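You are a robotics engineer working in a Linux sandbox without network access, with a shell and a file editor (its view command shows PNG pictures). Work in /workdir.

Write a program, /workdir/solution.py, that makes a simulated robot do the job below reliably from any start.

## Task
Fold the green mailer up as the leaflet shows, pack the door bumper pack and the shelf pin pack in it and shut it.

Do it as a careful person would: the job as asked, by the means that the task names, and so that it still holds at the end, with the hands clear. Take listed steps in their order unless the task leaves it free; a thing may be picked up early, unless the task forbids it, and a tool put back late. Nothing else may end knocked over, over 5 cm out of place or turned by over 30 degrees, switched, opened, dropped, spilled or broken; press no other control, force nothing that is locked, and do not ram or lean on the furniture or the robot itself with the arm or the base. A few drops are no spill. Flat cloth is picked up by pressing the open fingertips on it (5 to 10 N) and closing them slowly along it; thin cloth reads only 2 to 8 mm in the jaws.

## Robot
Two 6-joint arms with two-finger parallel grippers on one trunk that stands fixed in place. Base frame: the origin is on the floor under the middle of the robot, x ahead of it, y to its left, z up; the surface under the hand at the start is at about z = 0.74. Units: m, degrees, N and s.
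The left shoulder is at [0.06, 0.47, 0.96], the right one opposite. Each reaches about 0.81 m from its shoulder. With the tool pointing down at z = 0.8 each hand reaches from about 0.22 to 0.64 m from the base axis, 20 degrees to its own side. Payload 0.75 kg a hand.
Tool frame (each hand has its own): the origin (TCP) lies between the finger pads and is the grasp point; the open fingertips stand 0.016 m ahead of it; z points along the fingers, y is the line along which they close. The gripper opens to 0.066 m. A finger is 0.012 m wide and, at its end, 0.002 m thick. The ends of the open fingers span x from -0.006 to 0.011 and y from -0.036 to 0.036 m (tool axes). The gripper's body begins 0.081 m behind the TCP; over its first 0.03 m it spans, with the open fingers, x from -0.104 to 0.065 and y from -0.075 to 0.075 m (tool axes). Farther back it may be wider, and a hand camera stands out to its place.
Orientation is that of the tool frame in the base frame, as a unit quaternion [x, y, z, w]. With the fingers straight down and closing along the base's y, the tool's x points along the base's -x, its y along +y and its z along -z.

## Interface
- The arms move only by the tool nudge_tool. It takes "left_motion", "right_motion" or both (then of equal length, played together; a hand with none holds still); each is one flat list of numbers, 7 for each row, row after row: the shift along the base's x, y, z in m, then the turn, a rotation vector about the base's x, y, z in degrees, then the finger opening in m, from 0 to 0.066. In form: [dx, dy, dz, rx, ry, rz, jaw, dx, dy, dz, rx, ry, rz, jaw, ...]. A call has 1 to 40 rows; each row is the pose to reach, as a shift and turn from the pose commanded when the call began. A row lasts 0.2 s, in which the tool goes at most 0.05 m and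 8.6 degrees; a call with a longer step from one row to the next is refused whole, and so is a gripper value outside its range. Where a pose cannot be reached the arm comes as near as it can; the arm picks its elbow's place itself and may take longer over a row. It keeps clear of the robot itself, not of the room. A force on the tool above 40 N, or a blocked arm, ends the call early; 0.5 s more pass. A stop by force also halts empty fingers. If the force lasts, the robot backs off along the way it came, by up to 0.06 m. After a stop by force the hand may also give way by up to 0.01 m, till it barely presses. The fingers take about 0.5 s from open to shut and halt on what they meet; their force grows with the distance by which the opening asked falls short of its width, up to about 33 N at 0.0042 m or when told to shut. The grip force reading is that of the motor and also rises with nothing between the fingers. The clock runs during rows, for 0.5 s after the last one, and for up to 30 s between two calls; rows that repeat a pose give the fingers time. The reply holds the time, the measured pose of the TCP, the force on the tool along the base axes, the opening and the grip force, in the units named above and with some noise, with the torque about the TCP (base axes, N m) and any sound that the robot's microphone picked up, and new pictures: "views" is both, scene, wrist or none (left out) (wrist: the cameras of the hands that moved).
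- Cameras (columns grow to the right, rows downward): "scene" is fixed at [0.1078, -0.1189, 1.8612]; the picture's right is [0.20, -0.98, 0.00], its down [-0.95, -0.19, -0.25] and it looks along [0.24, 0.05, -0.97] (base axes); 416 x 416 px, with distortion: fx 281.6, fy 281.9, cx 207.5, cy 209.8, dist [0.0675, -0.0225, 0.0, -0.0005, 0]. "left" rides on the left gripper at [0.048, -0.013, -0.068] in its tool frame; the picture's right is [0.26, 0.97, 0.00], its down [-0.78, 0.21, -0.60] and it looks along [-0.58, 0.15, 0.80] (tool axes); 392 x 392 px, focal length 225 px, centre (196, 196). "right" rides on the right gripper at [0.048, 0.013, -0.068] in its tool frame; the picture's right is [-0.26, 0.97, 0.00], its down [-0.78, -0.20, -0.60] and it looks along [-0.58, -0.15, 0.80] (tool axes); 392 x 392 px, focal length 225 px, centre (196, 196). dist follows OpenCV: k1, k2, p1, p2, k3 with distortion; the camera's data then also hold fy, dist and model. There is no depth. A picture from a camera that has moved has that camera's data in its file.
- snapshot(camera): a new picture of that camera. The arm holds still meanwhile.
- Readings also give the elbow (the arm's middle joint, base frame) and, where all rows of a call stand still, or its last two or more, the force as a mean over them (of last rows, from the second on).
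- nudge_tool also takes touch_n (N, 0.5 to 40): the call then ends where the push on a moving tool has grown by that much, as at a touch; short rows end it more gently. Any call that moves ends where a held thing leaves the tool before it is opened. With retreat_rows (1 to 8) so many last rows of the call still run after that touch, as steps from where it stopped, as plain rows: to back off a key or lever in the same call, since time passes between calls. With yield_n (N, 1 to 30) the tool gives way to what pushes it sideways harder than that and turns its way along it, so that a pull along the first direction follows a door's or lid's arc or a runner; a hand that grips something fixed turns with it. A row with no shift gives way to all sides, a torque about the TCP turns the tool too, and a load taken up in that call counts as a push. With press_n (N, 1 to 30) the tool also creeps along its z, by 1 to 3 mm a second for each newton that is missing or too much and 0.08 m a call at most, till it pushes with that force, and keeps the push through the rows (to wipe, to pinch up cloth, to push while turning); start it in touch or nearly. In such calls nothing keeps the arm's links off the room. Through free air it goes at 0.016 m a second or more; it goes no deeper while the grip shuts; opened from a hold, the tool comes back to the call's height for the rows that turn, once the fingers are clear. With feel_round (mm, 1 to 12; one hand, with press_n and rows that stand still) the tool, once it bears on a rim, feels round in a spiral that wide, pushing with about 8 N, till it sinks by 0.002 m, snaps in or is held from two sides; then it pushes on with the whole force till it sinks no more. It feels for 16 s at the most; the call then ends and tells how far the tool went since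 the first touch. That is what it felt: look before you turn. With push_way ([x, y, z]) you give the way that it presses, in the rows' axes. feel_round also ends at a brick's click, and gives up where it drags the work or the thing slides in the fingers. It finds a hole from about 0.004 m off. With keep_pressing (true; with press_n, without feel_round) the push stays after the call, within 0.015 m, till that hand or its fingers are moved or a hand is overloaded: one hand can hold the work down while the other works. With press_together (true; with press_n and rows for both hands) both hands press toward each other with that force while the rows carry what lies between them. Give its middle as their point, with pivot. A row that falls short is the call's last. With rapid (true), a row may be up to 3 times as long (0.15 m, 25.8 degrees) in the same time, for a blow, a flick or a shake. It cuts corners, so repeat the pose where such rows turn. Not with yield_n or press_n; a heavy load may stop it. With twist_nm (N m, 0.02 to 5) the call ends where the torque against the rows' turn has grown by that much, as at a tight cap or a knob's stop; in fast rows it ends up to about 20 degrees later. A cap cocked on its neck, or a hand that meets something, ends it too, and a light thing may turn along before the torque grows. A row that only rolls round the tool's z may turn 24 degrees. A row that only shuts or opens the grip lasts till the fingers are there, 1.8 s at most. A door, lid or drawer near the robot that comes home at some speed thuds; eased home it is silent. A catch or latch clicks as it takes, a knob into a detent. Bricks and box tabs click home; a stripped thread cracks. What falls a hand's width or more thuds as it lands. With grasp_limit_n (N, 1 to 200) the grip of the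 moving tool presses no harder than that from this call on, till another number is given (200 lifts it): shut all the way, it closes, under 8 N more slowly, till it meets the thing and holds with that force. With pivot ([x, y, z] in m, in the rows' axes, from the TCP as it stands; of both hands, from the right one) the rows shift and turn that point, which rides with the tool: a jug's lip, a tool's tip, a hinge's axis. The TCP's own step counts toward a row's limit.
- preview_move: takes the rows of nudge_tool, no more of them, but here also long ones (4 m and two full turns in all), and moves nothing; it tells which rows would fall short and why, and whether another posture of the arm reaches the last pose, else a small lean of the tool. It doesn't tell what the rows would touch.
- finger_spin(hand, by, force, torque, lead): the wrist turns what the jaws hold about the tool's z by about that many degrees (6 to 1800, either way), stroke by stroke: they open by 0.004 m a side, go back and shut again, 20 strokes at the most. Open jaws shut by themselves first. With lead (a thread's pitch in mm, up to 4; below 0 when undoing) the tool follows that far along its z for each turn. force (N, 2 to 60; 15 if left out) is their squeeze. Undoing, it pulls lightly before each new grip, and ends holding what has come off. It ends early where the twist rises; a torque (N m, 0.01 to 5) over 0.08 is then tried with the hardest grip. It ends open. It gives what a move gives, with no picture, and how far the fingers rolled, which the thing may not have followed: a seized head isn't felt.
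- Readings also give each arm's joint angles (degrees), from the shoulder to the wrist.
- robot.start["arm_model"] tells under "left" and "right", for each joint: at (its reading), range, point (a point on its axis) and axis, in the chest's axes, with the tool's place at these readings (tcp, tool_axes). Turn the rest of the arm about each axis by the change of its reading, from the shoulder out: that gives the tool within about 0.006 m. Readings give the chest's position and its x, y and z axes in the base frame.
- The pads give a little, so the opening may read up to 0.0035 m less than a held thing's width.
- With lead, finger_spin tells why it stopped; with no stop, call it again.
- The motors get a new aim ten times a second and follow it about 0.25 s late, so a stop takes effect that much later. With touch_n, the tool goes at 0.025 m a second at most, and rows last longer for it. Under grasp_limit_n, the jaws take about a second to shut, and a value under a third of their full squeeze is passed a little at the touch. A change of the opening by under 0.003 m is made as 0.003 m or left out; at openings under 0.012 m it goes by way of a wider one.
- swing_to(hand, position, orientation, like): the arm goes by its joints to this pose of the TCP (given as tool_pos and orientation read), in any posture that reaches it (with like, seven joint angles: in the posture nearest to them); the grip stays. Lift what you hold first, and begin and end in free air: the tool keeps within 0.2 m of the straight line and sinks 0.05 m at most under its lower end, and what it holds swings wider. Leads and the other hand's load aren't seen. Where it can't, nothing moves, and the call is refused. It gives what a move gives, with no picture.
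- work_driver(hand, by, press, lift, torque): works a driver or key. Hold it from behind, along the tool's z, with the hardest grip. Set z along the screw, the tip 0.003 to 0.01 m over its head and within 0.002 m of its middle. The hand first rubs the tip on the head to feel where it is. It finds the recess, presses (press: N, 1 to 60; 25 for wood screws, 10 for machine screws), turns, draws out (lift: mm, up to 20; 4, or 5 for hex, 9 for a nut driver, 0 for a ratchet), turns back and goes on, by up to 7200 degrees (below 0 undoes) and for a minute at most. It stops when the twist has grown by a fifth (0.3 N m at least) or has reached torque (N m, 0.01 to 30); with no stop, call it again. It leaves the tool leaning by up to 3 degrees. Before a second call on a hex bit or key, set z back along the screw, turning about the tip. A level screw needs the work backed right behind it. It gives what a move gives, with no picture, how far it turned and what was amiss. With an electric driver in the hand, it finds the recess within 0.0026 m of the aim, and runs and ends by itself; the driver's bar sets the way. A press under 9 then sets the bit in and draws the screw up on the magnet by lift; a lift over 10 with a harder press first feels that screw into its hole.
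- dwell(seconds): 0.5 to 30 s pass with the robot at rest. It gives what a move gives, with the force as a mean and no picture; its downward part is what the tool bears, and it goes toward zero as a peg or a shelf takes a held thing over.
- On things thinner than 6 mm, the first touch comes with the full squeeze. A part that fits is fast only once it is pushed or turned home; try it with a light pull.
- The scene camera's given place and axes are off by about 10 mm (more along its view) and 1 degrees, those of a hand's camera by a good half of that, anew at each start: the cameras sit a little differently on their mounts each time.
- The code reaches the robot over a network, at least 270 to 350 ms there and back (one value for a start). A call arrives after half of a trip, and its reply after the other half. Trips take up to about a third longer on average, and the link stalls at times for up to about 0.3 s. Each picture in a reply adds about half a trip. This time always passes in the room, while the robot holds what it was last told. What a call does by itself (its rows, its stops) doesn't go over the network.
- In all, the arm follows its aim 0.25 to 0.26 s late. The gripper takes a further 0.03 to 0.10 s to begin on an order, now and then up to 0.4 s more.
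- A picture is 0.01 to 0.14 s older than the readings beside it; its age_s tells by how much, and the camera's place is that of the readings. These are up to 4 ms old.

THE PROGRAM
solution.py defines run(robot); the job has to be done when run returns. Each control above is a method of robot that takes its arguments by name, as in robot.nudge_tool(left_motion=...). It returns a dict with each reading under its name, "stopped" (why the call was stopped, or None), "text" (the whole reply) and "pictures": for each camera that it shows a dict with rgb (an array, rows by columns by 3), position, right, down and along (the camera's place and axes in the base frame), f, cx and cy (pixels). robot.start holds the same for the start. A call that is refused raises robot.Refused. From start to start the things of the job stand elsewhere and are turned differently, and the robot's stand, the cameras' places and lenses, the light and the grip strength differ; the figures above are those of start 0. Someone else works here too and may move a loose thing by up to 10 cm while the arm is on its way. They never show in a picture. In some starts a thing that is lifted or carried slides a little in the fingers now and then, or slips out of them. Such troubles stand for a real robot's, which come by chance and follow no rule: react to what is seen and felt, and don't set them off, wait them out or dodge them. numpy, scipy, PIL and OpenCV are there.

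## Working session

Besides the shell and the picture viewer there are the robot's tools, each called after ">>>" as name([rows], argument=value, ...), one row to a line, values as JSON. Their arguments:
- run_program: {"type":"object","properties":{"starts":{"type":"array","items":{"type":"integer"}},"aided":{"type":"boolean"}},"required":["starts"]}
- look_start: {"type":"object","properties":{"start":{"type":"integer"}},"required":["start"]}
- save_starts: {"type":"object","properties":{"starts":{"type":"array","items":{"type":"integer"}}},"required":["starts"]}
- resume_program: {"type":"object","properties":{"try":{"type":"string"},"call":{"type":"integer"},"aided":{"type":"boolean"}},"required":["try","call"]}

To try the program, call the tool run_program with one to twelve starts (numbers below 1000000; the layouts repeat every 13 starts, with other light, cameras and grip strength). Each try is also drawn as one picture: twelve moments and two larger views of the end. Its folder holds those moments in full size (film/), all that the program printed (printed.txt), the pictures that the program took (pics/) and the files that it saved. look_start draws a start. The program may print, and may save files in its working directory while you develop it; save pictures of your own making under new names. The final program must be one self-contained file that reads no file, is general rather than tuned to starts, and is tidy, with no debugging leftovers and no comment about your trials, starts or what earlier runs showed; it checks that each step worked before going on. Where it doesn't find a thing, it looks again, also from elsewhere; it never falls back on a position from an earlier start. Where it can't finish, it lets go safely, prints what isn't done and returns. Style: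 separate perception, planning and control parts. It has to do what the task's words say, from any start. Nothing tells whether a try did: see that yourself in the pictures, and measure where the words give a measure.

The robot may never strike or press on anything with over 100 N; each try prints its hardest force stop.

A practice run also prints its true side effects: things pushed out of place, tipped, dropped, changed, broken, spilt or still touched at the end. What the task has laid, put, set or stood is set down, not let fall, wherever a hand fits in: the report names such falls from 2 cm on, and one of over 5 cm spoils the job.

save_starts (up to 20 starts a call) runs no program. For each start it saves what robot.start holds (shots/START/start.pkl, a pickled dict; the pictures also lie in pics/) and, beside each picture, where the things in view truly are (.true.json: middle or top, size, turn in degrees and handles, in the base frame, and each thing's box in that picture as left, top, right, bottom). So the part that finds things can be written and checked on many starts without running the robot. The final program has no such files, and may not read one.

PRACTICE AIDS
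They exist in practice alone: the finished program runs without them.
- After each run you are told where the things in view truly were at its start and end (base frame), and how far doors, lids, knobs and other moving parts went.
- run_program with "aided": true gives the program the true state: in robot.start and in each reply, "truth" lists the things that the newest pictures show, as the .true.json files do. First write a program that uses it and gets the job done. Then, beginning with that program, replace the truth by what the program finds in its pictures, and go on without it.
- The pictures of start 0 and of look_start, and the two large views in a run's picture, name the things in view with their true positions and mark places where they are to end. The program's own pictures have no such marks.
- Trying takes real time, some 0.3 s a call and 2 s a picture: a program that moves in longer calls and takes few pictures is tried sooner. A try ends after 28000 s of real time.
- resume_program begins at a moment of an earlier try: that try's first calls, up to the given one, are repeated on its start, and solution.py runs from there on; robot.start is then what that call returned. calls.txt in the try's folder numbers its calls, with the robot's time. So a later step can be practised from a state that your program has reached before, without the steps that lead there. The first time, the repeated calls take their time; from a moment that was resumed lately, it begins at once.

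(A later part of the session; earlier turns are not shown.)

```bash
cd /workdir && cat src/g_job.py
```

```text
# ======================================================================= the job

class Job:
    def __init__(self, robot):
        self.hands, self.mailer, self.packs = Hands(robot), None, {}

    def steps(self):
        return [('find the mailer', self.survey), ('clear the packs away', self.park_packs),
                ('bring the blank within reach', self.place_blank), ('fold the front wall', self.front_wall),
                ('fold the back wall', self.back_wall), ('fold the ears in', self.ears),
                ('fold the outer side walls', self.outer_walls), ('stand the walls upright', self.straighten),
                ('lock the right side wall', self.first_side),
                ('lock the left side wall', self.second_side), ('fold the tuck flap', self.tuck), ('fold the wings', self.wings),
                ('pack', self.pack), ('shut', self.shut)]

    # ------------------------------------------------------------------- looking

    def views_from(self, goals):
        self.hands.travel(goals)
        return [self.hands.view(hand) for hand in goals]

    def survey(self):
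        """Looks at the flat blank from many sides, which also tells how arms and cameras truly stand."""
        hands = self.hands
        views = self.views_from({hand: Goal(np.array([340, 40, 990]) + 240 * outward(hand), DOWN, OPEN) for hand in HANDS})
        for poses in zip(*(SURVEY[hand] for hand in HANDS)):
            views += self.views_from({hand: Goal(*hands[hand].calibration.tip(np.radians(q))) for hand, q in zip(HANDS, poses)})
        rough = find_blank(views, hands.calibrations())
        if rough is None:
            raise Trouble('the mailer is not to be seen')
        calibrations, self.mailer, self.scatter, _ = calibrate(views[2:], rough)
        for hand in HANDS:
            hands[hand].calibration = calibrations[hand]
        self.packs = {name: find_pack(name, views, calibrations) for name in Pack.SIZES}

    def look(self, *unknown, drift=4.0):
        """Both hands go up and see how the mailer lies."""
        views = self.views_from({hand: overview(self.mailer, hand) for hand in HANDS})
        self.mailer, _ = track(views, self.hands.calibrations(), self.mailer, unknown, drift)

    def glance(self, hand, *unknown):
        """A look with that hand's camera from where it is."""
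        self.mailer, _ = track([self.hands.view(hand)], self.hands.calibrations(), self.mailer, unknown)

    def seek_pack(self, hand):
        """Looks closely at the hand's pack; where it is not at its last place, searches that side of the table."""
        name = PACK_OF[hand]
        last = [self.packs[name].foot] if self.packs[name] else []
        for spot in last + [np.array([x, 0, TABLE]) + y * outward(hand) for y in (330, 460, 180) for x in (350, 520)]:
            pack = None
            for distance in (300,) * (not last or spot is not last[0]) + (210,):
                toward = Z + 0.25 * unit((SHOULDER[hand] - spot) * (1, 1, 0))
                pack = find_pack(name, self.views_from({hand: viewing(hand, spot, toward, distance)}), self.hands.calibrations())
                if pack is None:
                    break
                spot = pack.foot
            if pack:
                self.packs[name] = pack
                return pack
        raise Trouble('the %s is not to be seen' % name)

    # ------------------------------------------------------------------- the packs

    def pick_up(self, hand):
        """Takes the hand's pack by its long sides."""
        hands = self.hands
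        for _ in range(4):
            pack = self.seek_pack(hand)
            grasp = next((goal for goal in pack_grasps(pack, hand) if hands.reachable(hand, [goal])), None)
            if grasp is None:
                raise Trouble('the %s is out of reach' % pack.name)
            hands.approach({hand: grasp}, 70, 18)
            hands.move({hand: [grasp]}, 6, free=True)
            hands.move({hand: [Goal(jaw=0)] + [Goal()] * 5}, grasp_limit_n=10)
            if abs(hands[hand].opening - pack.size[1] + 1) < 4:
                return grasp
            hands.move({hand: [Goal(jaw=OPEN), Goal(), Goal()]})
            hands.withdraw([hand], 90 * Z)
        raise Trouble('the %s cannot be taken' % PACK_OF[hand])

    def park_packs(self):
        hands = self.hands
        self.look()
        for hand in HANDS:
            name, place = PACK_OF[hand], np.r_[PARKING[hand], TABLE]
            pack = self.packs[name] or self.seek_pack(hand)
            if ((pack.corners() - place) @ outward(hand)).min() > -65:
                continue
            grasp = self.pick_up(hand)
            hands.move({hand: [Goal(grasp.tip + 12 * Z), Goal(place + 17 * Z, leaning(X, GRASP_LEAN, -X))]}, 15)
            hands.move({hand: [Goal(place + GRASP_HEIGHT * Z), Goal(), Goal(jaw=OPEN), Goal(), Goal()]}, 5)
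            hands.withdraw([hand], 120 * Z, grasp_limit_n=200)
            self.packs[name] = Pack(name, *PARKING[hand], 0)

    # ------------------------------------------------------------------- folding

    def drag(self, place):
        """Slides the mailer to that place under two fingertips."""
        hands = self.hands
        for _ in range(4):
            mailer = self.mailer
            if np.hypot(mailer.x - place[0], mailer.y - place[1]) < 9 and abs(wrap(mailer.yaw - place[2])) < 3:
                return
            ways = {hand: drag_way(drag_route(mailer, place), hand) for hand in HANDS}
            hands.press({hand: way[0] for hand, way in ways.items()}, 8)
            hands.move(ways, 15)
            hands.move({hand: [way[-1].shifted(-hands[hand].miss() * (1, 1, 0))] for hand, way in ways.items()})
            hands.withdraw(HANDS, 100 * Z)
            self.mailer = mailer.placed(*place)
            self.look(drift=20)
        raise Trouble('the mailer does not slide into place')

    def place_blank(self):
        self.look()
        self.drag(WALL_PLACE)

    def scoop(self, hand, holder, *flap):
        """With the other hand holding the card in line, raises a flap's edge off the table."""
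        hands = self.hands
        hands.press({OTHER[hand]: holding(self.mailer, *holder)}, HOLD_FORCE)
        hands.approach({hand: Scoop(self.mailer, *flap).start()}, 90, 20)
        for _ in range(7):
            self.glance(hand, {flap[0]: (0, 10, 20)})
            scoop = Scoop(self.mailer, *flap)
            if scoop.gap > 7:
                return scoop
            hands.move({hand: [scoop.start().shifted(5 * Z)]}, 7, free=True)
            hands.move({hand: [scoop.start(), Goal(push=-3 * Z), Goal()]}, 2)
            hands.move({hand: scoop.engage(), OTHER[hand]: [Goal(push=6 * scoop.flap.out - HOLD_FORCE * Z)]}, 1.5)
            hands.move({hand: scoop.lift()}, 14)
            hands.move({OTHER[hand]: [Goal(push=-HOLD_FORCE * Z)]})
            self.mailer = self.mailer.folded({flap[0]: 15})
        raise Trouble('the %s does not come off the table' % flap[0])

    def front_wall(self):
        hands = self.hands
        scoop = self.scoop('right', FRONT_HOLD, 'front', 30, self.mailer.right)
        way = [scoop.bending(scoop.flap.bent(angle), angle, min(angle / 2.5, 16), jaw=np.interp(angle, [70, 110], [OPEN, 32]))
               for angle in range(10, 153, 7)]
        hands.move({'right': scoop.under(SCOOP_LEAN) + way}, 7)
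        hands.insist('right')
        hands.dwell(5)
        self.note('held', 'right')
        hands.move({'right': [Goal(way[-4].tip), Goal(way[12].tip, push=0 * Z), Goal(way[12].tip + 12 * scoop.flap.out)]}, 10)
        hands.withdraw(HANDS, 80 * Z)
        self.mailer = self.mailer.folded({'front': 88, 'left front ear': -26, 'right front ear': -26})
        self.look({'front': range(0, 100, 10)})

    def back_wall(self):
        hands = self.hands
        self.drag(LID_PLACE)
        scoop = self.scoop('left', LID_HOLD, 'left wing', 198, -self.mailer.back)
        hands.move({'left': scoop.under(40) + [scoop.bending(scoop.flap.bent(8), 20, 14, 45)] + wing_entry(self.mailer, 'left')}, 6)
        self.note('pinched', 'left')
        hands.withdraw(['right'], 30 * Z)
        hands.press({'right': holding(self.mailer, *CRANK_HOLD)}, HOLD_FORCE, 75)
        mailer = self.mailer
        hands.move({'left': [crank(mailer, 'left', *row) for row in between(CRANK, 5)]}, 8)
        self.note('118', 'left', ('left', 'right'))
        hands.withdraw(['right'], mailer.way(30, -20, 110))
        hands.press({'right': holding(mailer, *FLAP_HOLD)}, HOLD_FORCE)
        hands.move({'left': [crank(mailer, 'left', *row) for row in between([CRANK[-1], (153, -64, 0, 24)], 9)]}, 8)
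        hands.dwell(3)
        self.note('153', 'left', ('left', 'right'))
        hands.insist('left', 1)
        hands.dwell(4)
        self.note('held', 'left', ('left', 'right'))
        rest = (88, -38, 0, 20)
        hands.move({'left': [wing_pinch(mailer, 'left', *row, push=share * hands['left'].push)
                             for *row, share in between([(153, -64, 0, 24, 1), (125, -51, 0, 24, 0.6), (*rest, 0)], 7)]}, 10)
        hands.move({'left': [Goal(jaw=40), Goal(), Goal(), wing_pinch(mailer, 'left', *rest, depth=85)]}, 15)
        hands.withdraw(HANDS, 80 * Z)
        self.mailer = mailer.folded({'back': 88, 'lid': -38, 'left wing': 3, 'left back ear': -38, 'right back ear': -38})
        self.look({'back': range(0, 100, 10), 'lid': range(-45, 20, 15)}, drift=10)

    def ears(self):
        hands = self.hands
        self.drag(BOX_PLACE)
        for hand in HANDS:
            hands.press({OTHER[hand]: holding(self.mailer, *ASIDE[OTHER[hand]])}, HOLD_FORCE)
            for wall in ('back', 'front'):
                way = ear_way(self.mailer, hand, wall, EAR_PUSH[wall])
                hands.approach({hand: way[0]}, 90)
                hands.move({hand: way}, 9)
                hands.dwell(6)
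                self.note('held', hand, (hand, OTHER[hand]))
                hands.move({hand: [ear_push(self.mailer, hand, wall, *row) for row in between([(EAR_PUSH[wall], 1), (88, 0), (60, 0)], 4)]}, 15)
                hands.withdraw([hand], self.mailer.way(SIDE[hand] * 20, 0, 70))
                self.mailer = self.mailer.folded({'%s %s ear' % (hand, wall): 90})
            hands.withdraw([OTHER[hand]], 90 * Z)
            self.look(*({'%s %s ear' % (hand, wall): range(0, 120, 12)} for wall in ('front', 'back')))

    def outer_walls(self):
        hands = self.hands
        for hand in HANDS:
            scoop = self.scoop(hand, LOCK_HOLD[OTHER[hand]], hand + ' inner', 8, -self.mailer.back)
            way = [scoop.bending(side_folded(self.mailer, hand, outer, over).frame(hand + ' inner'), over / 2, depth, lean)
                   for outer, over, depth, lean in between([(0, 0, 4, 36), (8, 12, 20, 36), (30, 24, 20, 30), (55, 40, 20, 24), (78, 56, 20, 24)], 5)]
            hands.move({hand: scoop.under(36) + way}, 9)
            hands.dwell(3)
            self.note('held', hand, (hand, OTHER[hand]))
            hands.move({hand: [Goal(way[-4].tip), Goal(way[11].tip, push=0 * Z), Goal(way[10].tip + 25 * scoop.flap.out)]}, 15)
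            hands.withdraw(HANDS, 100 * Z)
            self.mailer = side_folded(self.mailer, hand, 42, 24)
            self.look({hand + ' outer': range(0, 70, 10), hand + ' inner': range(-10, 50, 15)})

    def straighten(self):
        """Presses an ear of the front wall and one of the back wall down, until both walls have settled upright."""
        hands, mailer, walls = self.hands, self.mailer, {'right': 'front', 'left': 'back'}
        hands.approach({hand: ear_press(mailer, hand, wall, mailer[wall], 0) for hand, wall in walls.items()}, 80, 5)
        hands.move({hand: [ear_press(mailer, hand, wall, *row) for row in between([(mailer[wall], 0), (mailer[wall], 3), (93, 6)], 6)]
                    for hand, wall in walls.items()}, 4)
        hands.dwell(7)
        self.note('held', 'left', HANDS)
        hands.withdraw(HANDS, 80 * Z)
        self.mailer = mailer.folded({'front': 90, 'back': 90})
        self.look()

    def lock_side(self, hand):
        hands = self.hands
        outer, over = self.mailer[hand + ' outer'], self.mailer[hand + ' top'] + self.mailer[hand + ' inner']
        hands.approach({hand: straddle(self.mailer, hand, outer - 6, over - 6, 48, 28, 56)}, 70, 10)
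        self.glance(hand)
        mailer = self.mailer
        hands.move({hand: [straddle(mailer, hand, *row) for row in
                           between([(outer - 6, over - 6, 48, 28, 56), (76, 60, 48, 28, 56), (86, 92, 47, 28, 62)], 7)]}, 8)
        way = [straddle(mailer, hand, *row) for row in between([(86, 92, 47, 28), (86, 105, 45, 22), (87, 148, 48, 2)], 10)]
        hands.move({hand: way}, 8)
        self.note('over', hand, (hand, OTHER[hand]))
        shut = straddle(mailer, hand, 90, 180, 40, 0, 8)
        shut.tip[2] = hands[hand].now()[0][2] + 1
        hands.move({hand: [Goal(way[-1].tip + share * (shut.tip - way[-1].tip), shut.axes, way[-1].jaw + share * (8 - way[-1].jaw), 0 * Z)
                           for share in np.linspace(0.2, 1, 5)] + [Goal(jaw=0)] + [Goal()] * 4}, 8)
        self.note('shut', hand, (hand, OTHER[hand]))
        hands.move({hand: [Goal(push=-22 * Z), Goal(shut.tip - 4 * Z)] + [Goal()] * 6}, grasp_limit_n=9)
        self.note('pulled', hand, (hand, OTHER[hand]))
        hands.move({hand: [Goal(push=0 * Z), Goal(jaw=26), Goal(), Goal()]}, grasp_limit_n=200)
        hands.withdraw([hand], 90 * Z)
        hands.withdraw([OTHER[hand]], 90 * Z)
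        self.mailer = mailer.folded({hand + ' outer': 90, hand + ' top': 81, hand + ' inner': 99})
        self.look()

    def first_side(self):
        self.hands.press({'left': holding(self.mailer, *LOCK_HOLD['left'])}, HOLD_FORCE)
        self.lock_side('right')

    def second_side(self):
        self.hands.press({'right': holding(self.mailer, *LOCK_HOLD['right'])}, HOLD_FORCE)
        self.lock_side('left')

    def tuck(self):
        hands = self.hands
        hands.press({'right': holding(self.mailer, *LOCK_HOLD['right'])}, HOLD_FORCE)
        mailer, start = self.mailer, self.mailer['tuck']
        hands.approach({'left': tuck_pinch(mailer, 'left', start, -20, 44)}, 70, 0)
        hands.move({'left': [tuck_pinch(mailer, 'left', start), Goal(jaw=0)] + [Goal()] * 4}, 10)
        hands.move({'left': [tuck_pinch(mailer, 'left', angle) for angle in np.linspace(start, 126, 27)]})
        hands.dwell(6)
        self.note('held', 'left', HANDS)
        hands.move({'left': [tuck_pinch(mailer, 'left', 100), tuck_pinch(mailer, 'left', 75), Goal(jaw=24), Goal(), Goal(),
                             tuck_pinch(mailer, 'left', 75, -75)]}, 15)
        hands.withdraw(HANDS, 90 * Z)
        self.mailer = mailer.folded({'tuck': 74})
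        self.look({'tuck': range(0, 100, 10), 'lid': range(-50, -10, 8)})

    def wings(self):
        hands = self.hands
        for hand in HANDS:
            hands.press({OTHER[hand]: holding(self.mailer, *LOCK_HOLD[OTHER[hand]])}, HOLD_FORCE)
            mailer = self.mailer
            way = [wing_push(mailer, hand, angle) for angle in np.r_[min(mailer[hand + ' wing'], 60) - 18:150:8, 150]]
            hands.approach({hand: way[0].shifted(35 * SIDE[hand] * mailer.right)}, 80, 0)
            hands.move({hand: way}, 8)
            flat = wing_push(mailer, hand, 166).shifted(-4 * mailer.frame('lid').normal)
            hands.move({hand: [Goal(flat.tip, jaw=0, push=0 * Z)] + [Goal()] * 7}, 8, grasp_limit_n=18)
            hands.dwell(7)
            self.note('held', hand)
            hands.move({hand: [wing_push(mailer, hand, angle, play=4) for angle in (150, 135, 120, 105, 90, 75)]}, 10, grasp_limit_n=200)
            hands.withdraw([hand], 75 * SIDE[hand] * mailer.right)
            hands.withdraw(HANDS, 90 * Z)
            self.mailer = mailer.folded({hand + ' wing': 83})
            self.look({hand + ' wing': range(0, 110, 10)})

    def pack(self):
        hands = self.hands
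        for hand in HANDS:
            grasp = self.pick_up(hand)
            place = pack_place(self.mailer, hand)
            hands.move({hand: [Goal(grasp.tip + 20 * Z)]}, 10)
            hands.travel({hand: Goal(self.mailer.at(200 * SIDE[hand], 0, 100), place.axes)})
            hands.move({hand: [place.shifted(88 * Z)]}, 20, free=True)
            self.note('over', hand, HANDS)
            hands.move({hand: [place.shifted(8 * Z)]}, 15, free=True)
            hands.move({hand: [place, Goal(), Goal(jaw=hands[hand].opening + 9), Goal(), Goal()]}, 3)
            hands.withdraw([hand], 110 * Z, grasp_limit_n=200)
            self.note('packed', hand)
            self.look()

    def shut(self):
        hands, mailer = self.hands, self.mailer
        lid, tuck = mailer['lid'], mailer['tuck']
        hands.press({'right': wall_press(mailer)}, 10)
        stages = [(lid - 4, tuck, 20, -86, 72, 12), (10, tuck + 8, 26, -38, 52, 0), (40, 102, 32, -5, 32, 0), (56, 116, 38, 15, 22, 0),
                  (72, 116, 38, 15, 22, 2), (75, 100, 38, 10, 22, 20), (90, 90, 38, 0, 22, 30)]
        ways = [[corner_grip(mailer, 'left', *row) for row in between(pair, 8)] for pair in zip(stages, stages[1:])]
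        first = corner_grip(mailer, 'left', *stages[0])
        hands.approach({'left': first.shifted(-70 * mailer.right)}, 40, 0)
        hands.move({'left': [first] + ways[0] + [Goal(push=-3 * Z)]}, 8)
        hands.withdraw(['right'], mailer.way(110, -10, 70))
        hands.travel({'right': viewing('right', mailer.at(40, 0, 80), mailer.way(1, -0.1, 0.9), 230)})
        for way in ways[1:]:
            with suppress(Slipped):
                hands.move({'left': way}, 8)
            self.note('lid', 'left', ['right'])
        hands.move({'left': [Goal(ways[-1][-1].tip, push=-12 * Z)]}, 8)
        hands.dwell(6)
        hands.withdraw(['left'], 90 * Z)
        self.mailer = mailer.folded({'lid': 90, 'tuck': 90})
        self.look()
        hands.dwell(20)
        self.look()
```

```bash
cd /workdir && cat src/d_see.py dev/h.py dev/build.py dev/out.sh dev/ev.py dev/tr.py dev/pics.py
```

```text
# ======================================================================= perception

NOTHING, INSIDE, OUTSIDE = (0, 0), (255, 0), (255, 255)


def square(size):
    return np.ones((size, size), np.uint8)


class Camera:
    """A pinhole camera: its place, its axes (right, down, along) as columns, and its lens."""

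    def __init__(self, place, axes, focal, centre):
        self.place, self.axes, self.focal, self.centre = place, axes, focal, centre

    def moved(self, pivot, rotation, shift):
        return Camera(pivot + rotation @ (self.place - pivot) + shift, rotation @ self.axes, self.focal, self.centre)

    def pixels(self, points):
        """Picture coordinates, counted from the picture's corner."""
        local = (points - self.place) @ self.axes
        return local[..., :2] / np.maximum(local[..., 2:], 1.0) * self.focal + self.centre

    def on_level(self, pixels, height):
        rays = np.c_[(pixels - self.centre) / self.focal, np.ones(len(pixels))] @ self.axes.T
        return self.place + rays * (height - self.place[2]) / np.minimum(rays[:, 2:], -1e-3)

    def fill(self, canvas, points, colour):
        """Paints the convex figure that these points span; what is too near is cut off."""
        depth = (points - self.place) @ self.axes[:, 2] - 10
        if depth.min() < 0:
            near, far = depth < 0, depth >= 0
            share = depth[far, None] / (depth[far, None] - depth[near])
            cuts = points[far, None] + share[..., None] * (points[near] - points[far, None])
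            points = np.r_[points[far], cuts.reshape(-1, 3)]
        if len(points) > 2:
            spots = self.pixels(points) * len(canvas) / (2 * self.centre[1]) - 0.5
            cv2.fillConvexPoly(canvas, cv2.convexHull(np.round(16 * spots).astype(np.int32)), colour, shift=4)


class View:
    """A picture of a hand's camera, sorted into card, packs and the robot's own dark parts."""

    def __init__(self, picture, hand, q):
        self.hand, self.q = hand, q
        axes = Rotation.from_matrix(np.c_[picture['right'], picture['down'], picture['along']]).as_matrix()
        self.as_read = Camera(1000 * np.array(picture['position']), axes, picture['f'],
                              np.array([picture['cx'], picture['cy']], float))
        red, green, blue = np.moveaxis(np.log(picture['rgb'].astype(np.float32) + 6), 2, 0)
        tint = green - np.maximum(red, blue)
        smooth, light = cv2.GaussianBlur(tint, (0, 0), 1.2), np.maximum(red, green)
        bright = light > np.percentile(light, 95) - 0.75
        card = np.percentile(np.r_[smooth[bright & (smooth > 0.15)], [0.25] * 200], 35)
        table = np.median(np.r_[smooth[bright & (smooth < 0.05)], [-0.07] * 200])
        pale = np.percentile(np.r_[light[smooth > 0.15], [np.percentile(light, 95) - 0.3] * 200], 85)
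        greenness = np.clip(((tint - table) / (card - table) - 0.2) / 0.6, 0, 1)
        darkness = np.clip((pale - light - 0.35) / 0.3, 0, 1) * greenness
        robot = ((light < pale - 0.3) & (smooth < 0.75 * card)).astype(np.uint8)
        self.clear = 1 - cv2.dilate(cv2.morphologyEx(robot, cv2.MORPH_OPEN, square(5)), square(7)).astype(np.float32)
        self.card = np.dstack([greenness, darkness]).astype(np.float32)
        warmth = cv2.GaussianBlur(np.minimum(red, green) - blue, (0, 0), 0.8)
        wood = np.median(np.r_[warmth[bright & (smooth < 0.05)], [0.2] * 200])
        self.packs = {'door bumper pack': (warmth < min(wood, 0.2) - 0.5) & (blue > green),
                      'shelf pin pack': (warmth > wood + 0.45) & (np.abs(red - green - 0.05 + table) < 0.2)}

    def camera(self, calibration):
        """The camera where it truly was."""
        (tcp, axes), (tip, true_axes) = forward(self.hand, self.q), calibration.tip(self.q)
        camera = self.as_read.moved(tcp, true_axes @ axes.T, tip - TCP_TO_TIP * true_axes[:, 2] - tcp)
        return camera.moved(camera.place, turn(true_axes @ calibration.tilt), true_axes @ calibration.mount)


def far_to_near(corners, normals, eye):
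    """An order of the panels in which none hides a later one."""
    middles = np.array([points.mean(0) for points in corners])
    toward = normals * np.sign(((eye - middles) * normals).sum(1))[:, None]
    heights = [points @ toward.T - (middles * toward).sum(1) for points in corners]
    lowest, highest = np.array([h.min(0) for h in heights]), np.array([h.max(0) for h in heights])
    hides, left, order = np.minimum(-lowest.T, highest), list(range(len(corners))), []
    while left:
        order.append(left.pop(int(np.maximum(hides[np.ix_(left, left)] - 1, 0).sum(1).argmin())))
    return order


def paint_mailer(canvas, camera, mailer):
    """Paints the mailer as the camera should see it."""
    names = list(PANELS)
    corners = [mailer.corners(name) for name in names]
    normals = np.array([mailer.pose(name)[0][:, 2] for name in names])
    for i in far_to_near(corners, normals, camera.place):
        name, points = names[i], corners[i]
        inside = (camera.place - points[0]) @ normals[i] > 0
        lift = normals[i] * (CARD if inside else -CARD) / 2
        if len(CUT_SIDES[name]):
            rim = points[CUT_SIDES[name]]
            facing = np.cross(rim[:, 1] - rim[:, 0], normals[i])
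            facing *= np.sign(((rim[:, 0] - points.mean(0)) * facing).sum(1))[:, None]
            for side in rim[((camera.place - rim[:, 0]) * facing).sum(1) > 0]:
                camera.fill(canvas, np.r_[side + lift, side - lift], NOTHING)
        camera.fill(canvas, points + lift, INSIDE if inside else OUTSIDE)
        for slot in SLOTS if name == 'base' else ():
            camera.fill(canvas, slot @ mailer.pose(name)[0].T + mailer.pose(name)[1] + lift, NOTHING)


class Match:
    """Compares what was seen in some pictures with paintings of a model that has a few numbers free."""

    def __init__(self, seen, weights, paint):
        self.seen, self.weights, self.paint = seen, weights, paint
        self.shrunk = {}

    def gap(self, values, shrink, blur):
        """Blurred difference between painting and pictures, at a `shrink`th of their size."""
        size = len(self.seen[0]) // shrink
        small = lambda image: cv2.resize(image, (size, size), interpolation=cv2.INTER_AREA)
        if shrink not in self.shrunk:
            self.shrunk[shrink] = [(small(s * w), small(w)) for s, w in zip(self.seen, self.weights)]
        gaps = []
        for i, (seen, weight) in enumerate(self.shrunk[shrink]):
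            canvas = np.zeros((3 * size, 3 * size, 2), np.uint8)
            self.paint(canvas, i, values)
            gaps.append(cv2.GaussianBlur(small(canvas) * weight / 255 - seen, (0, 0), blur).ravel())
        return np.concatenate(gaps) * shrink

    def cost(self, values):
        return float(np.abs(self.gap(values, 2, 0.8)).sum())

    def refine(self, values, steps, spread, stages=((4, 2.0), (2, 1.5), (2, 0.8), (1, 1.0))):
        """Gauss-Newton from coarse to fine. `steps` move an edge by a pixel or so; `spread` is how far each
        number may lie from its first value. Gives the numbers and how much the pictures tell about them."""
        first, values, prior = np.array(values, float), np.array(values, float), np.diag(np.asarray(spread) ** -2.0)
        for shrink, blur in stages:
            reach = np.asarray(steps) * shrink * blur
            slopes = np.array([self.gap(values + e, shrink, blur) - self.gap(values - e, shrink, blur)
                               for e in np.diag(reach)]) / (2 * reach[:, None]).astype(np.float32)
            told, gap = slopes @ slopes.T / 4, self.gap(values, shrink, blur)
            for _ in range(6):
                change = -np.linalg.solve(told + prior, slopes @ gap / 4 + prior @ (values - first))
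                change /= max(1, np.abs(change / reach).max() / 2.5)
                trial = self.gap(values + change, shrink, blur)
                if trial @ trial > gap @ gap:
                    break
                values, gap = values + change, trial
                if np.abs(change / reach).max() < 0.05:
                    break
        return values, told


def card_match(views, paint, outside=0.6):
    return Match([view.card for view in views],
                 [view.clear[..., None] * np.float32([1, outside]) for view in views], paint)


def find_blank(views, calibrations):
    """Rough place of the flat blank: slides and turns its outline over a plan of the table."""
    cell, corner, size = 6.0, np.array([-100.0, -600.0]), 200
    grid = np.dstack([*(corner[:, None, None] + cell * np.mgrid[:size, :size]), np.full((size, size), TABLE)])
    votes, count = np.zeros((size, size), np.float32), 0.5
    for view in views:
        camera = view.camera(calibrations[view.hand])
        spots = camera.pixels(grid).astype(np.float32)
        clear = cv2.remap(view.clear, spots, None, cv2.INTER_LINEAR)
        votes, count = votes + clear * (2 * cv2.remap(view.card[..., 0], spots, None, cv2.INTER_LINEAR) - 1), count + clear
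    best = []
    for yaw in range(-180, 180, 4):
        stencil, flat = np.zeros((111, 111), np.float32), Mailer(0, 0, yaw)
        for name in PANELS:
            cv2.fillConvexPoly(stencil, np.round(flat.corners(name)[:, 1::-1] / cell + 55).astype(np.int32), 1)
        score = cv2.filter2D(votes / count, -1, stencil, borderType=cv2.BORDER_CONSTANT) / stencil.sum()
        best.append((score.max(), *(corner + cell * np.array(np.unravel_index(score.argmax(), score.shape))), yaw))
    return Mailer(*max(best)[1:]) if max(best)[0] > 0.35 else None


def track(views, calibrations, mailer, unknown=(), drift=4.0):
    """Fits the mailer's place and its bent creases to the views. Each entry of `unknown` names creases that
    are first tried together over their whole range. Gives the mailer and the remaining doubt of each crease."""
    cameras, loose = [view.camera(calibrations[view.hand]) for view in views], [name for group in unknown for name in group]
    names = [name for name in CREASES if name in loose or mailer[name] != 0]
    model = lambda values: Mailer(*values[:3], dict(zip(names, values[3:])))
    match = card_match(views, lambda canvas, i, values: paint_mailer(canvas, cameras[i], model(values)))
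    numbers = lambda guess: np.r_[guess.x, guess.y, guess.yaw, [guess[name] for name in names]]
    steps = np.r_[1, 1, 0.4, [0.4 if name in ('back', 'lid') else 1 for name in names]]
    spread = np.r_[drift, drift, drift / 2, [20 if name in loose else 4 for name in names]]
    for stages in (((8, 2.0),) * (drift > 8) + ((4, 2.0), (4, 0.8)), ((4, 0.8), (2, 1.0), (1, 1.0))):
        for group in unknown:
            guesses = [mailer] + [mailer.folded(dict(zip(group, angles))) for angles in product(*group.values())]
            mailer = min(guesses, key=lambda guess: match.cost(numbers(guess)))
        values, told = match.refine(numbers(mailer), steps, spread, stages)
        mailer = model(values)
    doubt = np.sqrt(np.diag(np.linalg.inv(told + np.diag(spread ** -2.0))))
    return mailer, dict(zip(names, doubt[3:]))


def find_pack(name, views, calibrations, floor=TABLE):
    """The pack of that name as it lies on a level, from the views that show it best; None if none does."""
    found, (length, width, height) = [], Pack.SIZES[name]
    for view in views:
        mask = cv2.morphologyEx(view.packs[name].astype(np.uint8), cv2.MORPH_CLOSE, square(5))
        blobs = cv2.findContours(cv2.morphologyEx(mask, cv2.MORPH_OPEN, square(3)), cv2.RETR_EXTERNAL,
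                                 cv2.CHAIN_APPROX_SIMPLE)[0]
        if blobs:
            camera, blob = view.camera(calibrations[view.hand]), cv2.convexHull(max(blobs, key=cv2.contourArea))
            outline = camera.on_level(blob[:, 0] + 0.5, floor + height * 0.7)[:, :2].astype(np.float32)
            share = cv2.contourArea(outline) / (length * width)
            if 0.45 < share < 2.4 and cv2.contourArea(blob) > 150:
                seen = cv2.fillConvexPoly(np.zeros_like(view.card), blob, (1, 0))
                found.append((cv2.contourArea(blob) * min(share, 1) ** 3, cv2.minAreaRect(outline)[0], camera, seen,
                              np.maximum(view.clear, seen[..., 0])[..., None] * np.float32([1, 0])))
    if not found:
        return None
    _, middles, cameras, seen, weights = zip(*sorted(found, key=lambda item: -item[0])[:2])
    match = Match(seen, weights, lambda canvas, i, v: cameras[i].fill(canvas, Pack(name, *v, floor).corners(), INSIDE))
    start = min(((*middles[0], yaw) for yaw in range(0, 180, 12)), key=match.cost)
    return Pack(name, *match.refine(start, [1, 1, 2], [30, 30, 30])[0], floor)


class Sighting:
    """The camera's pose against the flat blank in one view, and how well that view fixes it."""

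    def __init__(self, view, calibration, mailer, rough):
        self.view, self.mailer, start = view, mailer, view.camera(calibration)
        green = np.argwhere(view.card[..., 0] * view.clear > 0.5)[::20, ::-1]
        self.pivot = np.median(start.on_level(np.r_[green, [start.centre]], TABLE), axis=0)
        placed = lambda values: start.moved(self.pivot, about(values[:3], 1), values[3:])
        match = card_match([view], lambda canvas, _, values: paint_mailer(canvas, placed(values), mailer), 0)
        stages = ((8, 2.0), (8, 1.0), (4, 1.5), (4, 0.8), (2, 1.0)) if rough else ((2, 1.0), (1, 1.0), (1, 0.8))
        values, told = match.refine(np.zeros(6), [1.2, 1.2, 0.5, 1, 1, 2.5], [3, 3, 6, 30, 30, 12], stages)
        self.camera, self.misfit = placed(values), match.cost(values) / max(len(green), 1)
        doubt = np.linalg.inv(told + 1e-4 * np.eye(6)) + np.diag([0.08, 0.08, 0.05, 0.3, 0.3, 0.3]) ** 2
        self.scale = np.linalg.cholesky(np.linalg.inv(doubt)).T

    def miss(self, calibration, mailer):
        """How far off this view is, in units of its doubt, with the arm so and the blank there."""
        camera = self.view.camera(calibration).moved(
            mailer.at(), about(Z, self.mailer.yaw - mailer.yaw), self.mailer.at() - mailer.at())
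        spin = turn_between(self.camera.axes, camera.axes)
        shift = camera.place - self.camera.moved(self.pivot, turn(spin), 0).place
        return self.scale @ np.r_[np.degrees(spin), shift]


def calibrate(views, mailer):
    """Finds the errors of both arms and cameras, and the flat blank's place, from many views of it."""
    spread = np.array([0.7, 0.5, 0.7, 2, 2, 2, 4, 4, 3, 3, 3, 3, 0.5, 0.5, 0.5])
    values = np.r_[np.zeros(30), mailer.x, mailer.y, mailer.yaw]
    unpack = lambda v: ({hand: Calibration(hand, v[15 * i:15 * i + 15]) for i, hand in enumerate(HANDS)},
                        Mailer(*v[30:]))
    for rough in (True, False):
        calibrations, mailer = unpack(values)
        sightings = [Sighting(view, calibrations[view.hand], mailer, rough) for view in views]

        def misses(v):
            arms, blank_now = unpack(v)
            return np.concatenate([s.miss(arms[s.view.hand], blank_now) for s in sightings] + [v[:30] / np.tile(spread, 2)])
        for loss in ('soft_l1', 'cauchy'):
            values = least_squares(misses, values, loss=loss, f_scale=2.0, max_nfev=25).x
    scatter = np.linalg.norm(misses(values)[:-30].reshape(-1, 6), axis=1)
    return (*unpack(values), scatter, sightings)



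# ---- development harness
import pickle as _pk, builtins as _bi, traceback as _tb, base64 as _b64, zlib as _zl
np.set_printoptions(precision=1, suppress=True, linewidth=200)
TN = lambda n: n + ' wall' if n.split()[-1] in ('front', 'back', 'outer', 'inner') else n.replace('tuck', 'tuck flap').replace('top', 'wall top').replace('wing', 'lid wing')
AB = lambda n: ''.join(w[0] for w in n.split()) if ' ' in n else n
_out, _log, _T, _ck = [], [], {}, {}
def print(*a, **k): _out.append(' '.join(str(x) for x in a))
def _truth(r): return {t['name'].replace('green mailer ', ''): t for t in r.get('truth') or []}
def _fmt(m, names=CREASES):
    if m['left top'] > 60 and m['right top'] > 60 and getattr(_job, 'quiet', 0): names = [n for n in names if n.split()[-1] not in ('ear', 'outer', 'inner')]
    return '@%.0f %.0f %.1f ' % (m.x, m.y, m.yaw) + ' '.join(('%s=%.1f' if n.split()[-1] in ('top', 'inner', 'outer') and m[n] > 60 else '%s=%.0f') % (AB(n), m[n]) for n in names if abs(m[n]) > 1.5)
class _Spy:
    def __init__(s, robot):
        s._r = robot; s.start = robot.start; s.Refused = robot.Refused; s.n = 0; s.dry = getattr(robot, 'dry', None) is True; s.fresh = {}
        _log.append(('start', {}, robot.start, 0)); _T.update(_truth(robot.start))
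    def __getattr__(s, n):
        f = getattr(s._r, n)
        def g(**kw):
            if n != 'snapshot' and '_job' in globals() and not s.dry: _ck['c%d' % s.n] = _pk.dumps(_save(_job))
            r = f(**kw); s.n += 1; _log.append((n, kw, r, s.n)); T = _truth(r); _T.update(T); s.fresh.update(T)
            for w in ('click', 'thud', 'crack', 'tear', 'snap', 'crunch'):
                if n != 'snapshot' and w in r.get('text', ''): i = r['text'].index(w); print('   sound', s.n, r['text'][max(i - 25, 0):i + 30].replace('\n', ' ')); break
            return r
        return g
def _true_mailer(m, T):
    if 'green mailer' not in _T: return m
    t = _T['green mailer']; m = m.placed(1e3 * t['centre'][0], 1e3 * t['centre'][1], t['yaw']).folded({n: T[TN(n)]['now'] for n in CREASES if TN(n) in T})
    ks = [n for n in ('front', 'back', 'left outer', 'right outer') if TN(n) in T]
    if ks: m = m.placed(*least_squares(lambda p: np.r_[np.concatenate([m.placed(*p).frame(n).origin[:2] - 1e3 * np.array(T[TN(n)]['pivot'][:2]) for n in ks]), p[0] - m.x, p[1] - m.y, p[2] - m.yaw], [m.x, m.y, m.yaw]).x)
    a, b = getattr(_job, 'gauge', ((0, 0, 0), (0, 0, 0))); p = about(Z, b[2] - a[2])[:2, :2] @ (m.x - a[0], m.y - a[1])
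    return m.placed(p[0] + b[0], p[1] + b[1], m.yaw + b[2] - a[2])
def _note(s, tag, hand=None, cams=None):
    r = s.hands.robot
    if r.dry: return
    r.fresh = {}
    for c in cams or ([hand] if hand else ['scene']): r.snapshot(camera=c)
    m = _true_mailer(s.mailer, r.fresh) if _T else s.mailer; M = np.array([m.right, m.back, Z]); tilt = r.fresh.get('green mailer', {}).get('tilt')
    print(r.n, tag, _fmt(m, [n for n in CREASES if TN(n) in r.fresh]), 'TILT%d' % tilt if tilt else '', *([] if hand is None else ['| miss', M @ s.hands[hand].miss(), 'F', M @ s.hands[hand].force, 'op %.1f' % s.hands[hand].opening]))
Job.note = _note
_track = track; _looks = []
def track(views, cals, mailer, *a, **k):
    r = _job.hands.robot
    if r.dry: return mailer, dict.fromkeys(CREASES, 1.0)
    _looks.append(dict(n=r.n, nv=len(views), m=(mailer.x, mailer.y, mailer.yaw, mailer.angles), a=a, k=k, cal={h: c.values for h, c in cals.items()}, q=[v.q for v in views]))
    if _T:
        t = _true_mailer(mailer, _T); _looks[-1]['true'] = (t.x, t.y, t.yaw, t.angles)
    if TRUE_EYES and _T:
        print(r.n, 'TRUE', _fmt(t)); return t, dict.fromkeys(CREASES, 1.0)
    m, d = _track(views, cals, mailer, *a, **k)
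    if _T: print(r.n, 'SEEN', _fmt(m), '| err %.1f %.1f %.1f' % (m.x - t.x, m.y - t.y, m.yaw - t.yaw), ' '.join('%s%+.0f' % (AB(n), m[n] - t[n]) for n in CREASES if abs(m[n] - t[n]) > (1.5 if n in ('front', 'back') else 3.5)))
    else: print(r.n, 'SEEN', _fmt(m))
    return m, d
_find_pack = find_pack
def find_pack(name, views, cals, *a, **k):
    p = _find_pack(name, views, cals, *a, **k); t = _T.get(name)
    if t and len(views) < 3: print(_job.hands.robot.n, 'PACK', name[:5], 'true', np.round(1e3 * np.array(t['centre'])), t['yaw'], t.get('tilt'), 'seen', p and (np.round(p.foot[:2]), round(p.yaw)))
    return p
def _save(j):
    S = {h: {**j.hands[h].__dict__, 'calibration': j.hands[h].calibration.values} for h in HANDS}; m = j.mailer
    return dict(n=j.hands.robot.n, S=S, m=m and (m.x, m.y, m.yaw, m.angles), P={k: p and (*p.foot[:2], p.yaw, p.foot[2]) for k, p in j.packs.items()}, T=dict(_T),
                X={k: v for k, v in j.__dict__.items() if k not in ('hands', 'mailer', 'packs')})
def _load(j, c):
    for h in HANDS: j.hands[h].__dict__.update(c['S'][h]); j.hands[h].calibration = Calibration(h, c['S'][h]['calibration'])
    j.mailer = c['m'] and Mailer(*c['m']); j.packs = {k: p and Pack(k, *p) for k, p in c['P'].items()}; j.hands.robot.n = c['n']; _T.update(c['T']); j.__dict__.update(c['X'])
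def run(robot):
    global _job
    spy = _Spy(robot); c = CHECKPOINT and _pk.loads(_zl.decompress(_b64.b64decode(CHECKPOINT)))
    if c and 'left_tool_pos' not in spy.start:
        spy.start = dict(spy.start)
        for h in HANDS: spy.start.update({h + '_joint angles': np.insert(np.degrees(c['S'][h]['q']), 2, 0), h + '_tool_pos': forward(h, c['S'][h]['q'])[0] / 1e3, h + '_wrist_force': [0, 0, 0], h + '_opening': 0})
    try:
        j = _job = Job(spy)
        if c: _load(j, c)
        if spy.dry: robot.attach(j)
        steps = j.steps(); i = FIRST
        for i, (name, step) in list(enumerate(steps))[FIRST:LAST + 1]:
            _ck[i] = _pk.dumps(_save(j)); print('== step', i, name, 'call', spy.n, 't %.0f' % j.hands.reply.get('time', 0))
            j.quiet = i > 9; step()
            if i == 0 and _T and not spy.dry: t = _true_mailer(j.mailer, _truth(spy.start)); j.gauge = (t.x, t.y, t.yaw), (j.mailer.x, j.mailer.y, j.mailer.yaw)
            if i == 0 and not spy.dry: print('cal', *[j.hands[h].calibration.values for h in HANDS], 'scatter', j.scatter, _fmt(j.mailer), [(p.foot[:2], round(p.yaw)) for p in j.packs.values() if p])
        _ck[i + 1] = _pk.dumps(_save(j)); print('== end call', spy.n, 't %.0f' % j.hands.reply.get('time', 0))
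    except BaseException:
        t = _tb.format_exc(); print(" < ".join(l.strip().split("line ")[-1] for l in t.splitlines() if l.strip().startswith("File"))[-300:], t.splitlines()[-1])
    finally:
        if not spy.dry:
            _pk.dump(_log, open('log.pkl', 'wb')); _pk.dump(_ck, open('ck.pkl', 'wb')); _pk.dump(_looks, open('looks.pkl', 'wb')); open('out.txt', 'w').write('\n'.join(_out) + '\n')
# build.py FIRST LAST [run folder with checkpoint] [true] [x=extra.py]
import sys,glob,pickle,zlib,base64
a=sys.argv[1:]; first,last=int(a[0]),int(a[1]); run=next((x for x in a[2:] if x[0].isdigit()),None); ck=None
if run:
    run=glob.glob('/workdir/runs/%s*'%run)[0]; raw=pickle.load(open(run+'/ck.pkl','rb'))[next((x for x in a[2:] if x[0]=='c' and x[1:].isdigit()),first)]; ck=base64.b64encode(zlib.compress(raw)).decode(); print('resume',run.split('/')[-1],'call',pickle.loads(raw)['n'])
src=''.join(open(f).read() for f in sorted(glob.glob('/workdir/src/[a-g]_*.py')))
ex=''.join(open(x[2:]).read() for x in a if x.startswith('x='))
open('/workdir/solution.py','w').write(src+'\nFIRST, LAST, TRUE_EYES, CHECKPOINT = %r\n'%((first,last,'true' in a,ck),)+open('/workdir/dev/h.py').read()+ex)
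cd /workdir; N=${1:-$(ls runs | tail -1 | cut -c1-3)}; for r in runs/${N}*; do echo $r; grep -v '^cal' $r/out.txt | cut -c1-${2:-200} | tr -s ' '; done
# ev.py RUN [look numbers]: track() offline against the truth, with overlays in v/m.png
import sys
exec(open('/workdir/dev/chk.py').read())
AB = lambda n: ''.join(w[0] for w in n.split()) if ' ' in n else n
def looks(run):
    run=glob.glob('/workdir/runs/%s*'%run)[0]; L=pickle.load(open(run+'/log.pkl','rb')); out=[]
    for k in pickle.load(open(run+'/looks.pkl','rb')):
        pics=[(h,p) for n,kw,r,i in L if i<=k['n'] and n=='snapshot' for h,p in r['pictures'].items() if h in HANDS][-k['nv']:]
        k['views']=[View(p,h,q) for (h,p),q in zip(pics,k['q'])]
        for v,(h,p) in zip(k['views'],pics): v.rgb=p['rgb']
        k['cals']={h:Calibration(h,v) for h,v in k['cal'].items()}; out.append(k)
    return out
if __name__=='__main__':
    ims=[]; K=looks(sys.argv[1])
    for k in [K[int(i)] for i in sys.argv[2:]] or K:
        t0=time.time(); m,d=track(k['views'],k['cals'],Mailer(*k['m']),*k['a'],**k['k']); t=Mailer(*k.get('true',k['m']))
        print(k['n'],'%.1fs'%(time.time()-t0),'err %.1f %.1f %.1f'%(m.x-t.x,m.y-t.y,m.yaw-t.yaw),' '.join('%s=%.0f(%.0f~%.1f)'%(AB(n),m[n],t[n],d[n]) for n in d))
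        ims+=[overlay(v,v.camera(k['cals'][v.hand]),m) for v in k['views']]
    sheet(ims[-8:],4 if len(ims)>2 else 2,.8 if len(ims)>2 else 1.3)
# tr.py RUN hand from to : true tip and force after each call, in the mailer frame
import sys
exec(open('/workdir/dev/chk.py').read())
run=glob.glob('/workdir/runs/%s*'%sys.argv[1])[0]; L=pickle.load(open(run+'/log.pkl','rb')); K=pickle.load(open(run+'/looks.pkl','rb')); CK=pickle.load(open(run+'/ck.pkl','rb'))
a,b=int(sys.argv[3]),int(sys.argv[4]); k=min(K,key=lambda k:abs(k['n']-a)); m=Mailer(*k.get('true',k['m'])); M=np.array([m.right,m.back,Z])
for n,kw,r,i in L:
    if a<=i<=b and n!='snapshot':
        o=[i,n[:5],len(next(iter(kw.values())))//7 if n=='nudge_tool' else '']
        for h in ([sys.argv[2]] if sys.argv[2] in HANDS else HANDS):
            c=Calibration(h,k['cal'][h]); t,R=c.tip(read_joints(r,h)); o+=[h[0],M@(t-m.at()),'F',M@r[h+'_wrist_force'],'op %.1f'%(1e3*r[h+'_opening'])]
            if 'c%d'%i in CK: S=pickle.loads(CK['c%d'%i])['S'][h]; o+=['aim',M@(c.tip(S['aim'])[0]-m.at())]
        print(' '.join(' '.join(map(str,o)).split()))
# pics.py RUN n[:cam] ... [s=scale] [c=cols] [z=half width of the crop round the fingertips]
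import sys
exec(open('/workdir/dev/chk.py').read())
run=glob.glob('/workdir/runs/%s*'%sys.argv[1])[0]; L=pickle.load(open(run+'/log.pkl','rb')); o=dict(a.split('=') for a in sys.argv[2:] if '=' in a); ims=[]
for a in sys.argv[2:]:
    if '=' in a: continue
    for n,kw,r,i in L:
        if i==int(a):
            for h,p in r['pictures'].items():
                im=p['rgb'][...,::-1]; im=im if h=='scene' else im[::-1,::-1]; z=int(o.get('z',0))
                if h=='scene': im=im[110:290,110:290] if 'full' not in o else im
                elif z: im=im[196-z:196+z,196-z:196+z]
                im=cv2.resize(im,(392,392),interpolation=cv2.INTER_CUBIC); cv2.putText(im,'%d %s'%(i,h),(3,14),0,.5,(0,0,255),1); ims.append(im)
sheet(ims,int(o.get('c',min(4,len(ims)))),float(o.get('s',.8)))
```

```bash
cd /workdir && for s in 13 15 16; do echo == $s; grep -v '^cal' runs/048_start$s/out.txt | cut -c1-170 | tr -s ' ' | tail -14; done; cat dev/chk.py | head -80
```

```text
== 13
== step 0 find the mailer call 0 t 0
== step 1 clear the packs away call 26 t 71
30 TRUE @352 25 -65.5 
32 PACK shelf true [365. 353. 749.] 111.0 0 seen (array([364., 351.]), 111)
42 PACK door true [ 399. -295. 749.] 178.0 0 seen (array([ 397., -298.]), -2)
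== step 2 bring the blank within reach call 50 t 145
53 TRUE @352 25 -65.5 
63 TRUE @401 73 -75.2 
73 TRUE @412 84 -78.0 
== step 3 fold the front wall call 73 t 194
81 TRUE @412 83 -77.8 
87 TRUE @412 83 -77.8 front=15
1378, in run < 1116, in front_wall < 909, in move < 974, in _play <run_path>.Trouble: the move was cut short: stopped in row 30 (left hand): the force on the tool passed 
== 15
53 TRUE @415 97 -73.9 
63 TRUE @414 88 -77.4 
== step 3 fold the front wall call 63 t 176
71 TRUE @414 88 -77.4 
77 TRUE @414 88 -77.4 front=6
83 TRUE @414 88 -77.4 front=23
88 held @414 88 -77.4 front=152 lfe=-50 rfe=-50 | miss [-0.9 0.8 4.4] F [ 2.2 -5.6 9.1] op 30.9
93 TRUE @413 88 -77.4 front=90 lfe=-26 rfe=-26
== step 4 fold the back wall call 93 t 253
103 TRUE @361 53 -82.7 front=83 lfe=-26 rfe=-27
113 TRUE @355 46 -83.9 front=83 lfe=-26 rfe=-27
123 TRUE @352 43 -85.0 front=83 lfe=-26 rfe=-27
133 TRUE @344 40 -87.4 front=83 lfe=-26 rfe=-27
1378, in run < 1127, in back_wall < 1087, in drag <run_path>.Trouble: the mailer does not slide into place
== 16
== step 0 find the mailer call 0 t 0
== step 1 clear the packs away call 26 t 73
30 TRUE @324 -82 -81.1 
32 PACK shelf true [485. 216. 749.] -20.0 0 seen (array([492., 215.]), 159)
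== step 2 bring the blank within reach call 40 t 129
43 TRUE @324 -82 -81.1 
1378, in run < 1091, in place_blank < 1082, in drag < 909, in move < 974, in _play <run_path>.Trouble: the move was cut short: stopped in row 17 (left hand): the force on
# offline clearance checker and wire-frame drawing
import glob
for f in sorted(glob.glob('/workdir/src/[a-f]_*.py')): exec(compile(open(f).read(), f, 'exec'))
np.set_printoptions(precision=1, suppress=True, linewidth=200)
def _box(x0,x1,y0,y1,z0,z1): return np.array([[x,y,z] for z in (z0,z1) for x,y in ((x0,y0),(x1,y0),(x1,y1),(x0,y1))],float)
def hand_parts(hand,jaw):
    P={}
    for s,n in ((1,'+'),(-1,'-')):
        j=jaw/2
        def sec(z):
            t=-z/68; return [[x,s*y,z] for x,y in ((-6-26*t,j+4*t),(6+16*t,j+4*t),(6+16*t,j+2+24*t),(-6-26*t,j+2+24*t))]
        P['tip'+n]=np.array(sec(0)+sec(-15)); P['fing'+n]=np.array(sec(-15)+sec(-68)); P['carr'+n]=_box(-25,15,s*(j+4),s*(j+24),-68,-97)
    y=13*SIDE[hand]
    P['rail']=_box(-30,12,-76,76,-97,-121); P['cam']=_box(30,62,y-13,y+13,-86,-111); P['d405']=_box(-104,-30,-21,21,-111,-156); P['body']=_box(-35,28,-32,32,-121,-235)
    return P
def _samp(b,n=7):
    t=np.linspace(0,1,n); a,c,d=[g.ravel()[:,None] for g in np.meshgrid(t,t,t)]
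    f=lambda q:(q[0]*(1-a)+q[1]*a)*(1-c)+(q[3]*(1-a)+q[2]*a)*c
    return f(b[:4])*(1-d)+f(b[4:])*d
def cloud(hand,g,jaw=None):
    jaw=g.jaw if g.jaw is not None else jaw or 0
    return {k:_samp(b,11 if k in('rail','body','d405') else 7)@g.axes.T+g.tip for k,b in hand_parts(hand,jaw).items()}
def pdist(m,name,P):
    f=m.frame(name); o=PANELS[name].outline; d=P-f.origin; q=np.c_[d@f.out,d@f.along]; w=d@f.normal
    a=o; b=np.roll(o,-1,0); e=b-a; t=np.clip(((q[:,None]-a)*e).sum(2)/(e*e).sum(1),0,1); ed=np.linalg.norm(q[:,None]-a-t[...,None]*e,axis=2).min(1)
    with np.errstate(all='ignore'):
        ins=(((a[:,1]>q[:,1:])!=(b[:,1]>q[:,1:]))&(q[:,:1]<a[:,0]+(q[:,1:]-a[:,1])*e[:,0]/e[:,1])).sum(1)%2==1
    return np.hypot(np.where(ins,0,ed),w)-1.5
def clear(m,hand,g,other=None,lim=10,jaw=None,tag='',skip=()):
    C=cloud(hand,g,jaw); out=[]
    for k,P in C.items():
        for n in PANELS:
            if n in skip or (k.startswith('tip') and n=='base'): continue
            d=pdist(m,n,P).min()
            if d<lim and not k.startswith('tip') and not (k.startswith('fing') and d>3): out.append('%s/%s %.0f'%(k,n,d))
        if not k.startswith(('tip','fing')) and P[:,2].min()-740<lim+3: out.append('%s/table %.0f'%(k,P[:,2].min()-740))
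        d=np.hypot(np.maximum(P[:,0]-160,0),np.maximum(P[:,2]-830,0)).min()
        if d<26: out.append('%s/PLATE %.0f'%(k,d))
        z=(P[:,1]<-40)&(P[:,0]>520+.5*(P[:,2]-740))
        if z.any(): out.append(k+'/LEAFLET')
    if other is not None:
        from scipy.spatial import cKDTree
        O=cloud(OTHER[hand],other); T=cKDTree(np.vstack(list(O.values()))); d,k=min((T.query(P)[0].min(),k) for k,P in C.items())
        if d<45: out.append('%s/OTHER %.0f'%(k,d))
    q=inverse(hand,g.tip-16*g.axes[:,2],g.axes); reach=np.linalg.norm(g.tip-215.4*g.axes[:,2]-SHOULDER[hand])
    ok=q is not None and (q>JOINT_LOW).all() and (q<JOINT_HIGH).all()
    print(tag,hand[0],'r%.0f'%reach,'' if ok else 'UNREACHABLE',None if q is None else np.degrees(q).round().astype(int),'; '.join(out))
def draw(items,path='v/d.png',s=.9,cols=2):
    """items: (mailer,{hand:goal}); each gets a view from the front and one from the left side"""
    ims=[]
    for m,hs in items:
        row=[]
        for ax in (np.array([m.right,-Z]),np.array([m.back,-Z]),np.array([m.right,-m.back])):
            W,H=int(480*s),int(330*s); im=np.full((H,W,3),255,'u1'); c=m.at(0,30 if ax[0]@m.back>.5 or ax[1]@Z==0 else 0,140)
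            pr=lambda P:np.round((P-c)@ax.T*s+[W/2,H/2]).astype('i4')
            for n in PANELS: cv2.polylines(im,[pr(m.corners(n))],True,(0,150,0),1,cv2.LINE_AA)
            for h,g in hs.items():
                for b in hand_parts(h,g.jaw or 0).values(): cv2.polylines(im,[cv2.convexHull(pr(b@g.axes.T+g.tip))],True,(200,0,0) if h=='left' else (0,0,200),1,cv2.LINE_AA)
            row.append(im)
        ims.append(np.hstack(row))
    cv2.imwrite(path,np.vstack(ims))
import pickle,time
TP=pickle.load(open('/workdir/dev/truepose.pkl','rb'))
def logviews(run):
    """[(call number, hand, View, truth)] of a run's log"""
    L=pickle.load(open(run+'/log.pkl','rb')); out=[]; q={}
    for i,(n,kw,r) in enumerate(L):
        for h in HANDS:
            if h+'_tool_pos' in r: q[h]=read_joints(r,h)
        for h,p in (r.get('pictures') or {}).items():
            if h in HANDS:
                v=View(p,h,q[h]); v.rgb=p['rgb']; v.call=i; v.truth=r.get('truth'); out.append(v)
    return out
def overlay(v,cam,m):
    c=np.zeros((784,784,2),'u1'); paint_mailer(c,cam,m); c=c[::2,::2]; e=cv2.morphologyEx(c,cv2.MORPH_GRADIENT,square(2)).max(2)>0
    im=v.rgb[...,::-1].copy(); im[v.clear<.5]//=2; im[e]=(255,0,255); return im[::-1,::-1]
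def sheet(ims,cols=4,sc=.85,path='v/m.png'):
    ims=list(ims)
    while len(ims)%cols: ims.append(np.zeros_like(ims[0]))
    cv2.imwrite(path,cv2.resize(np.vstack([np.hstack(ims[r:r+cols]) for r in range(0,len(ims),cols)]),None,fx=sc,fy=sc,interpolation=cv2.INTER_AREA))
```

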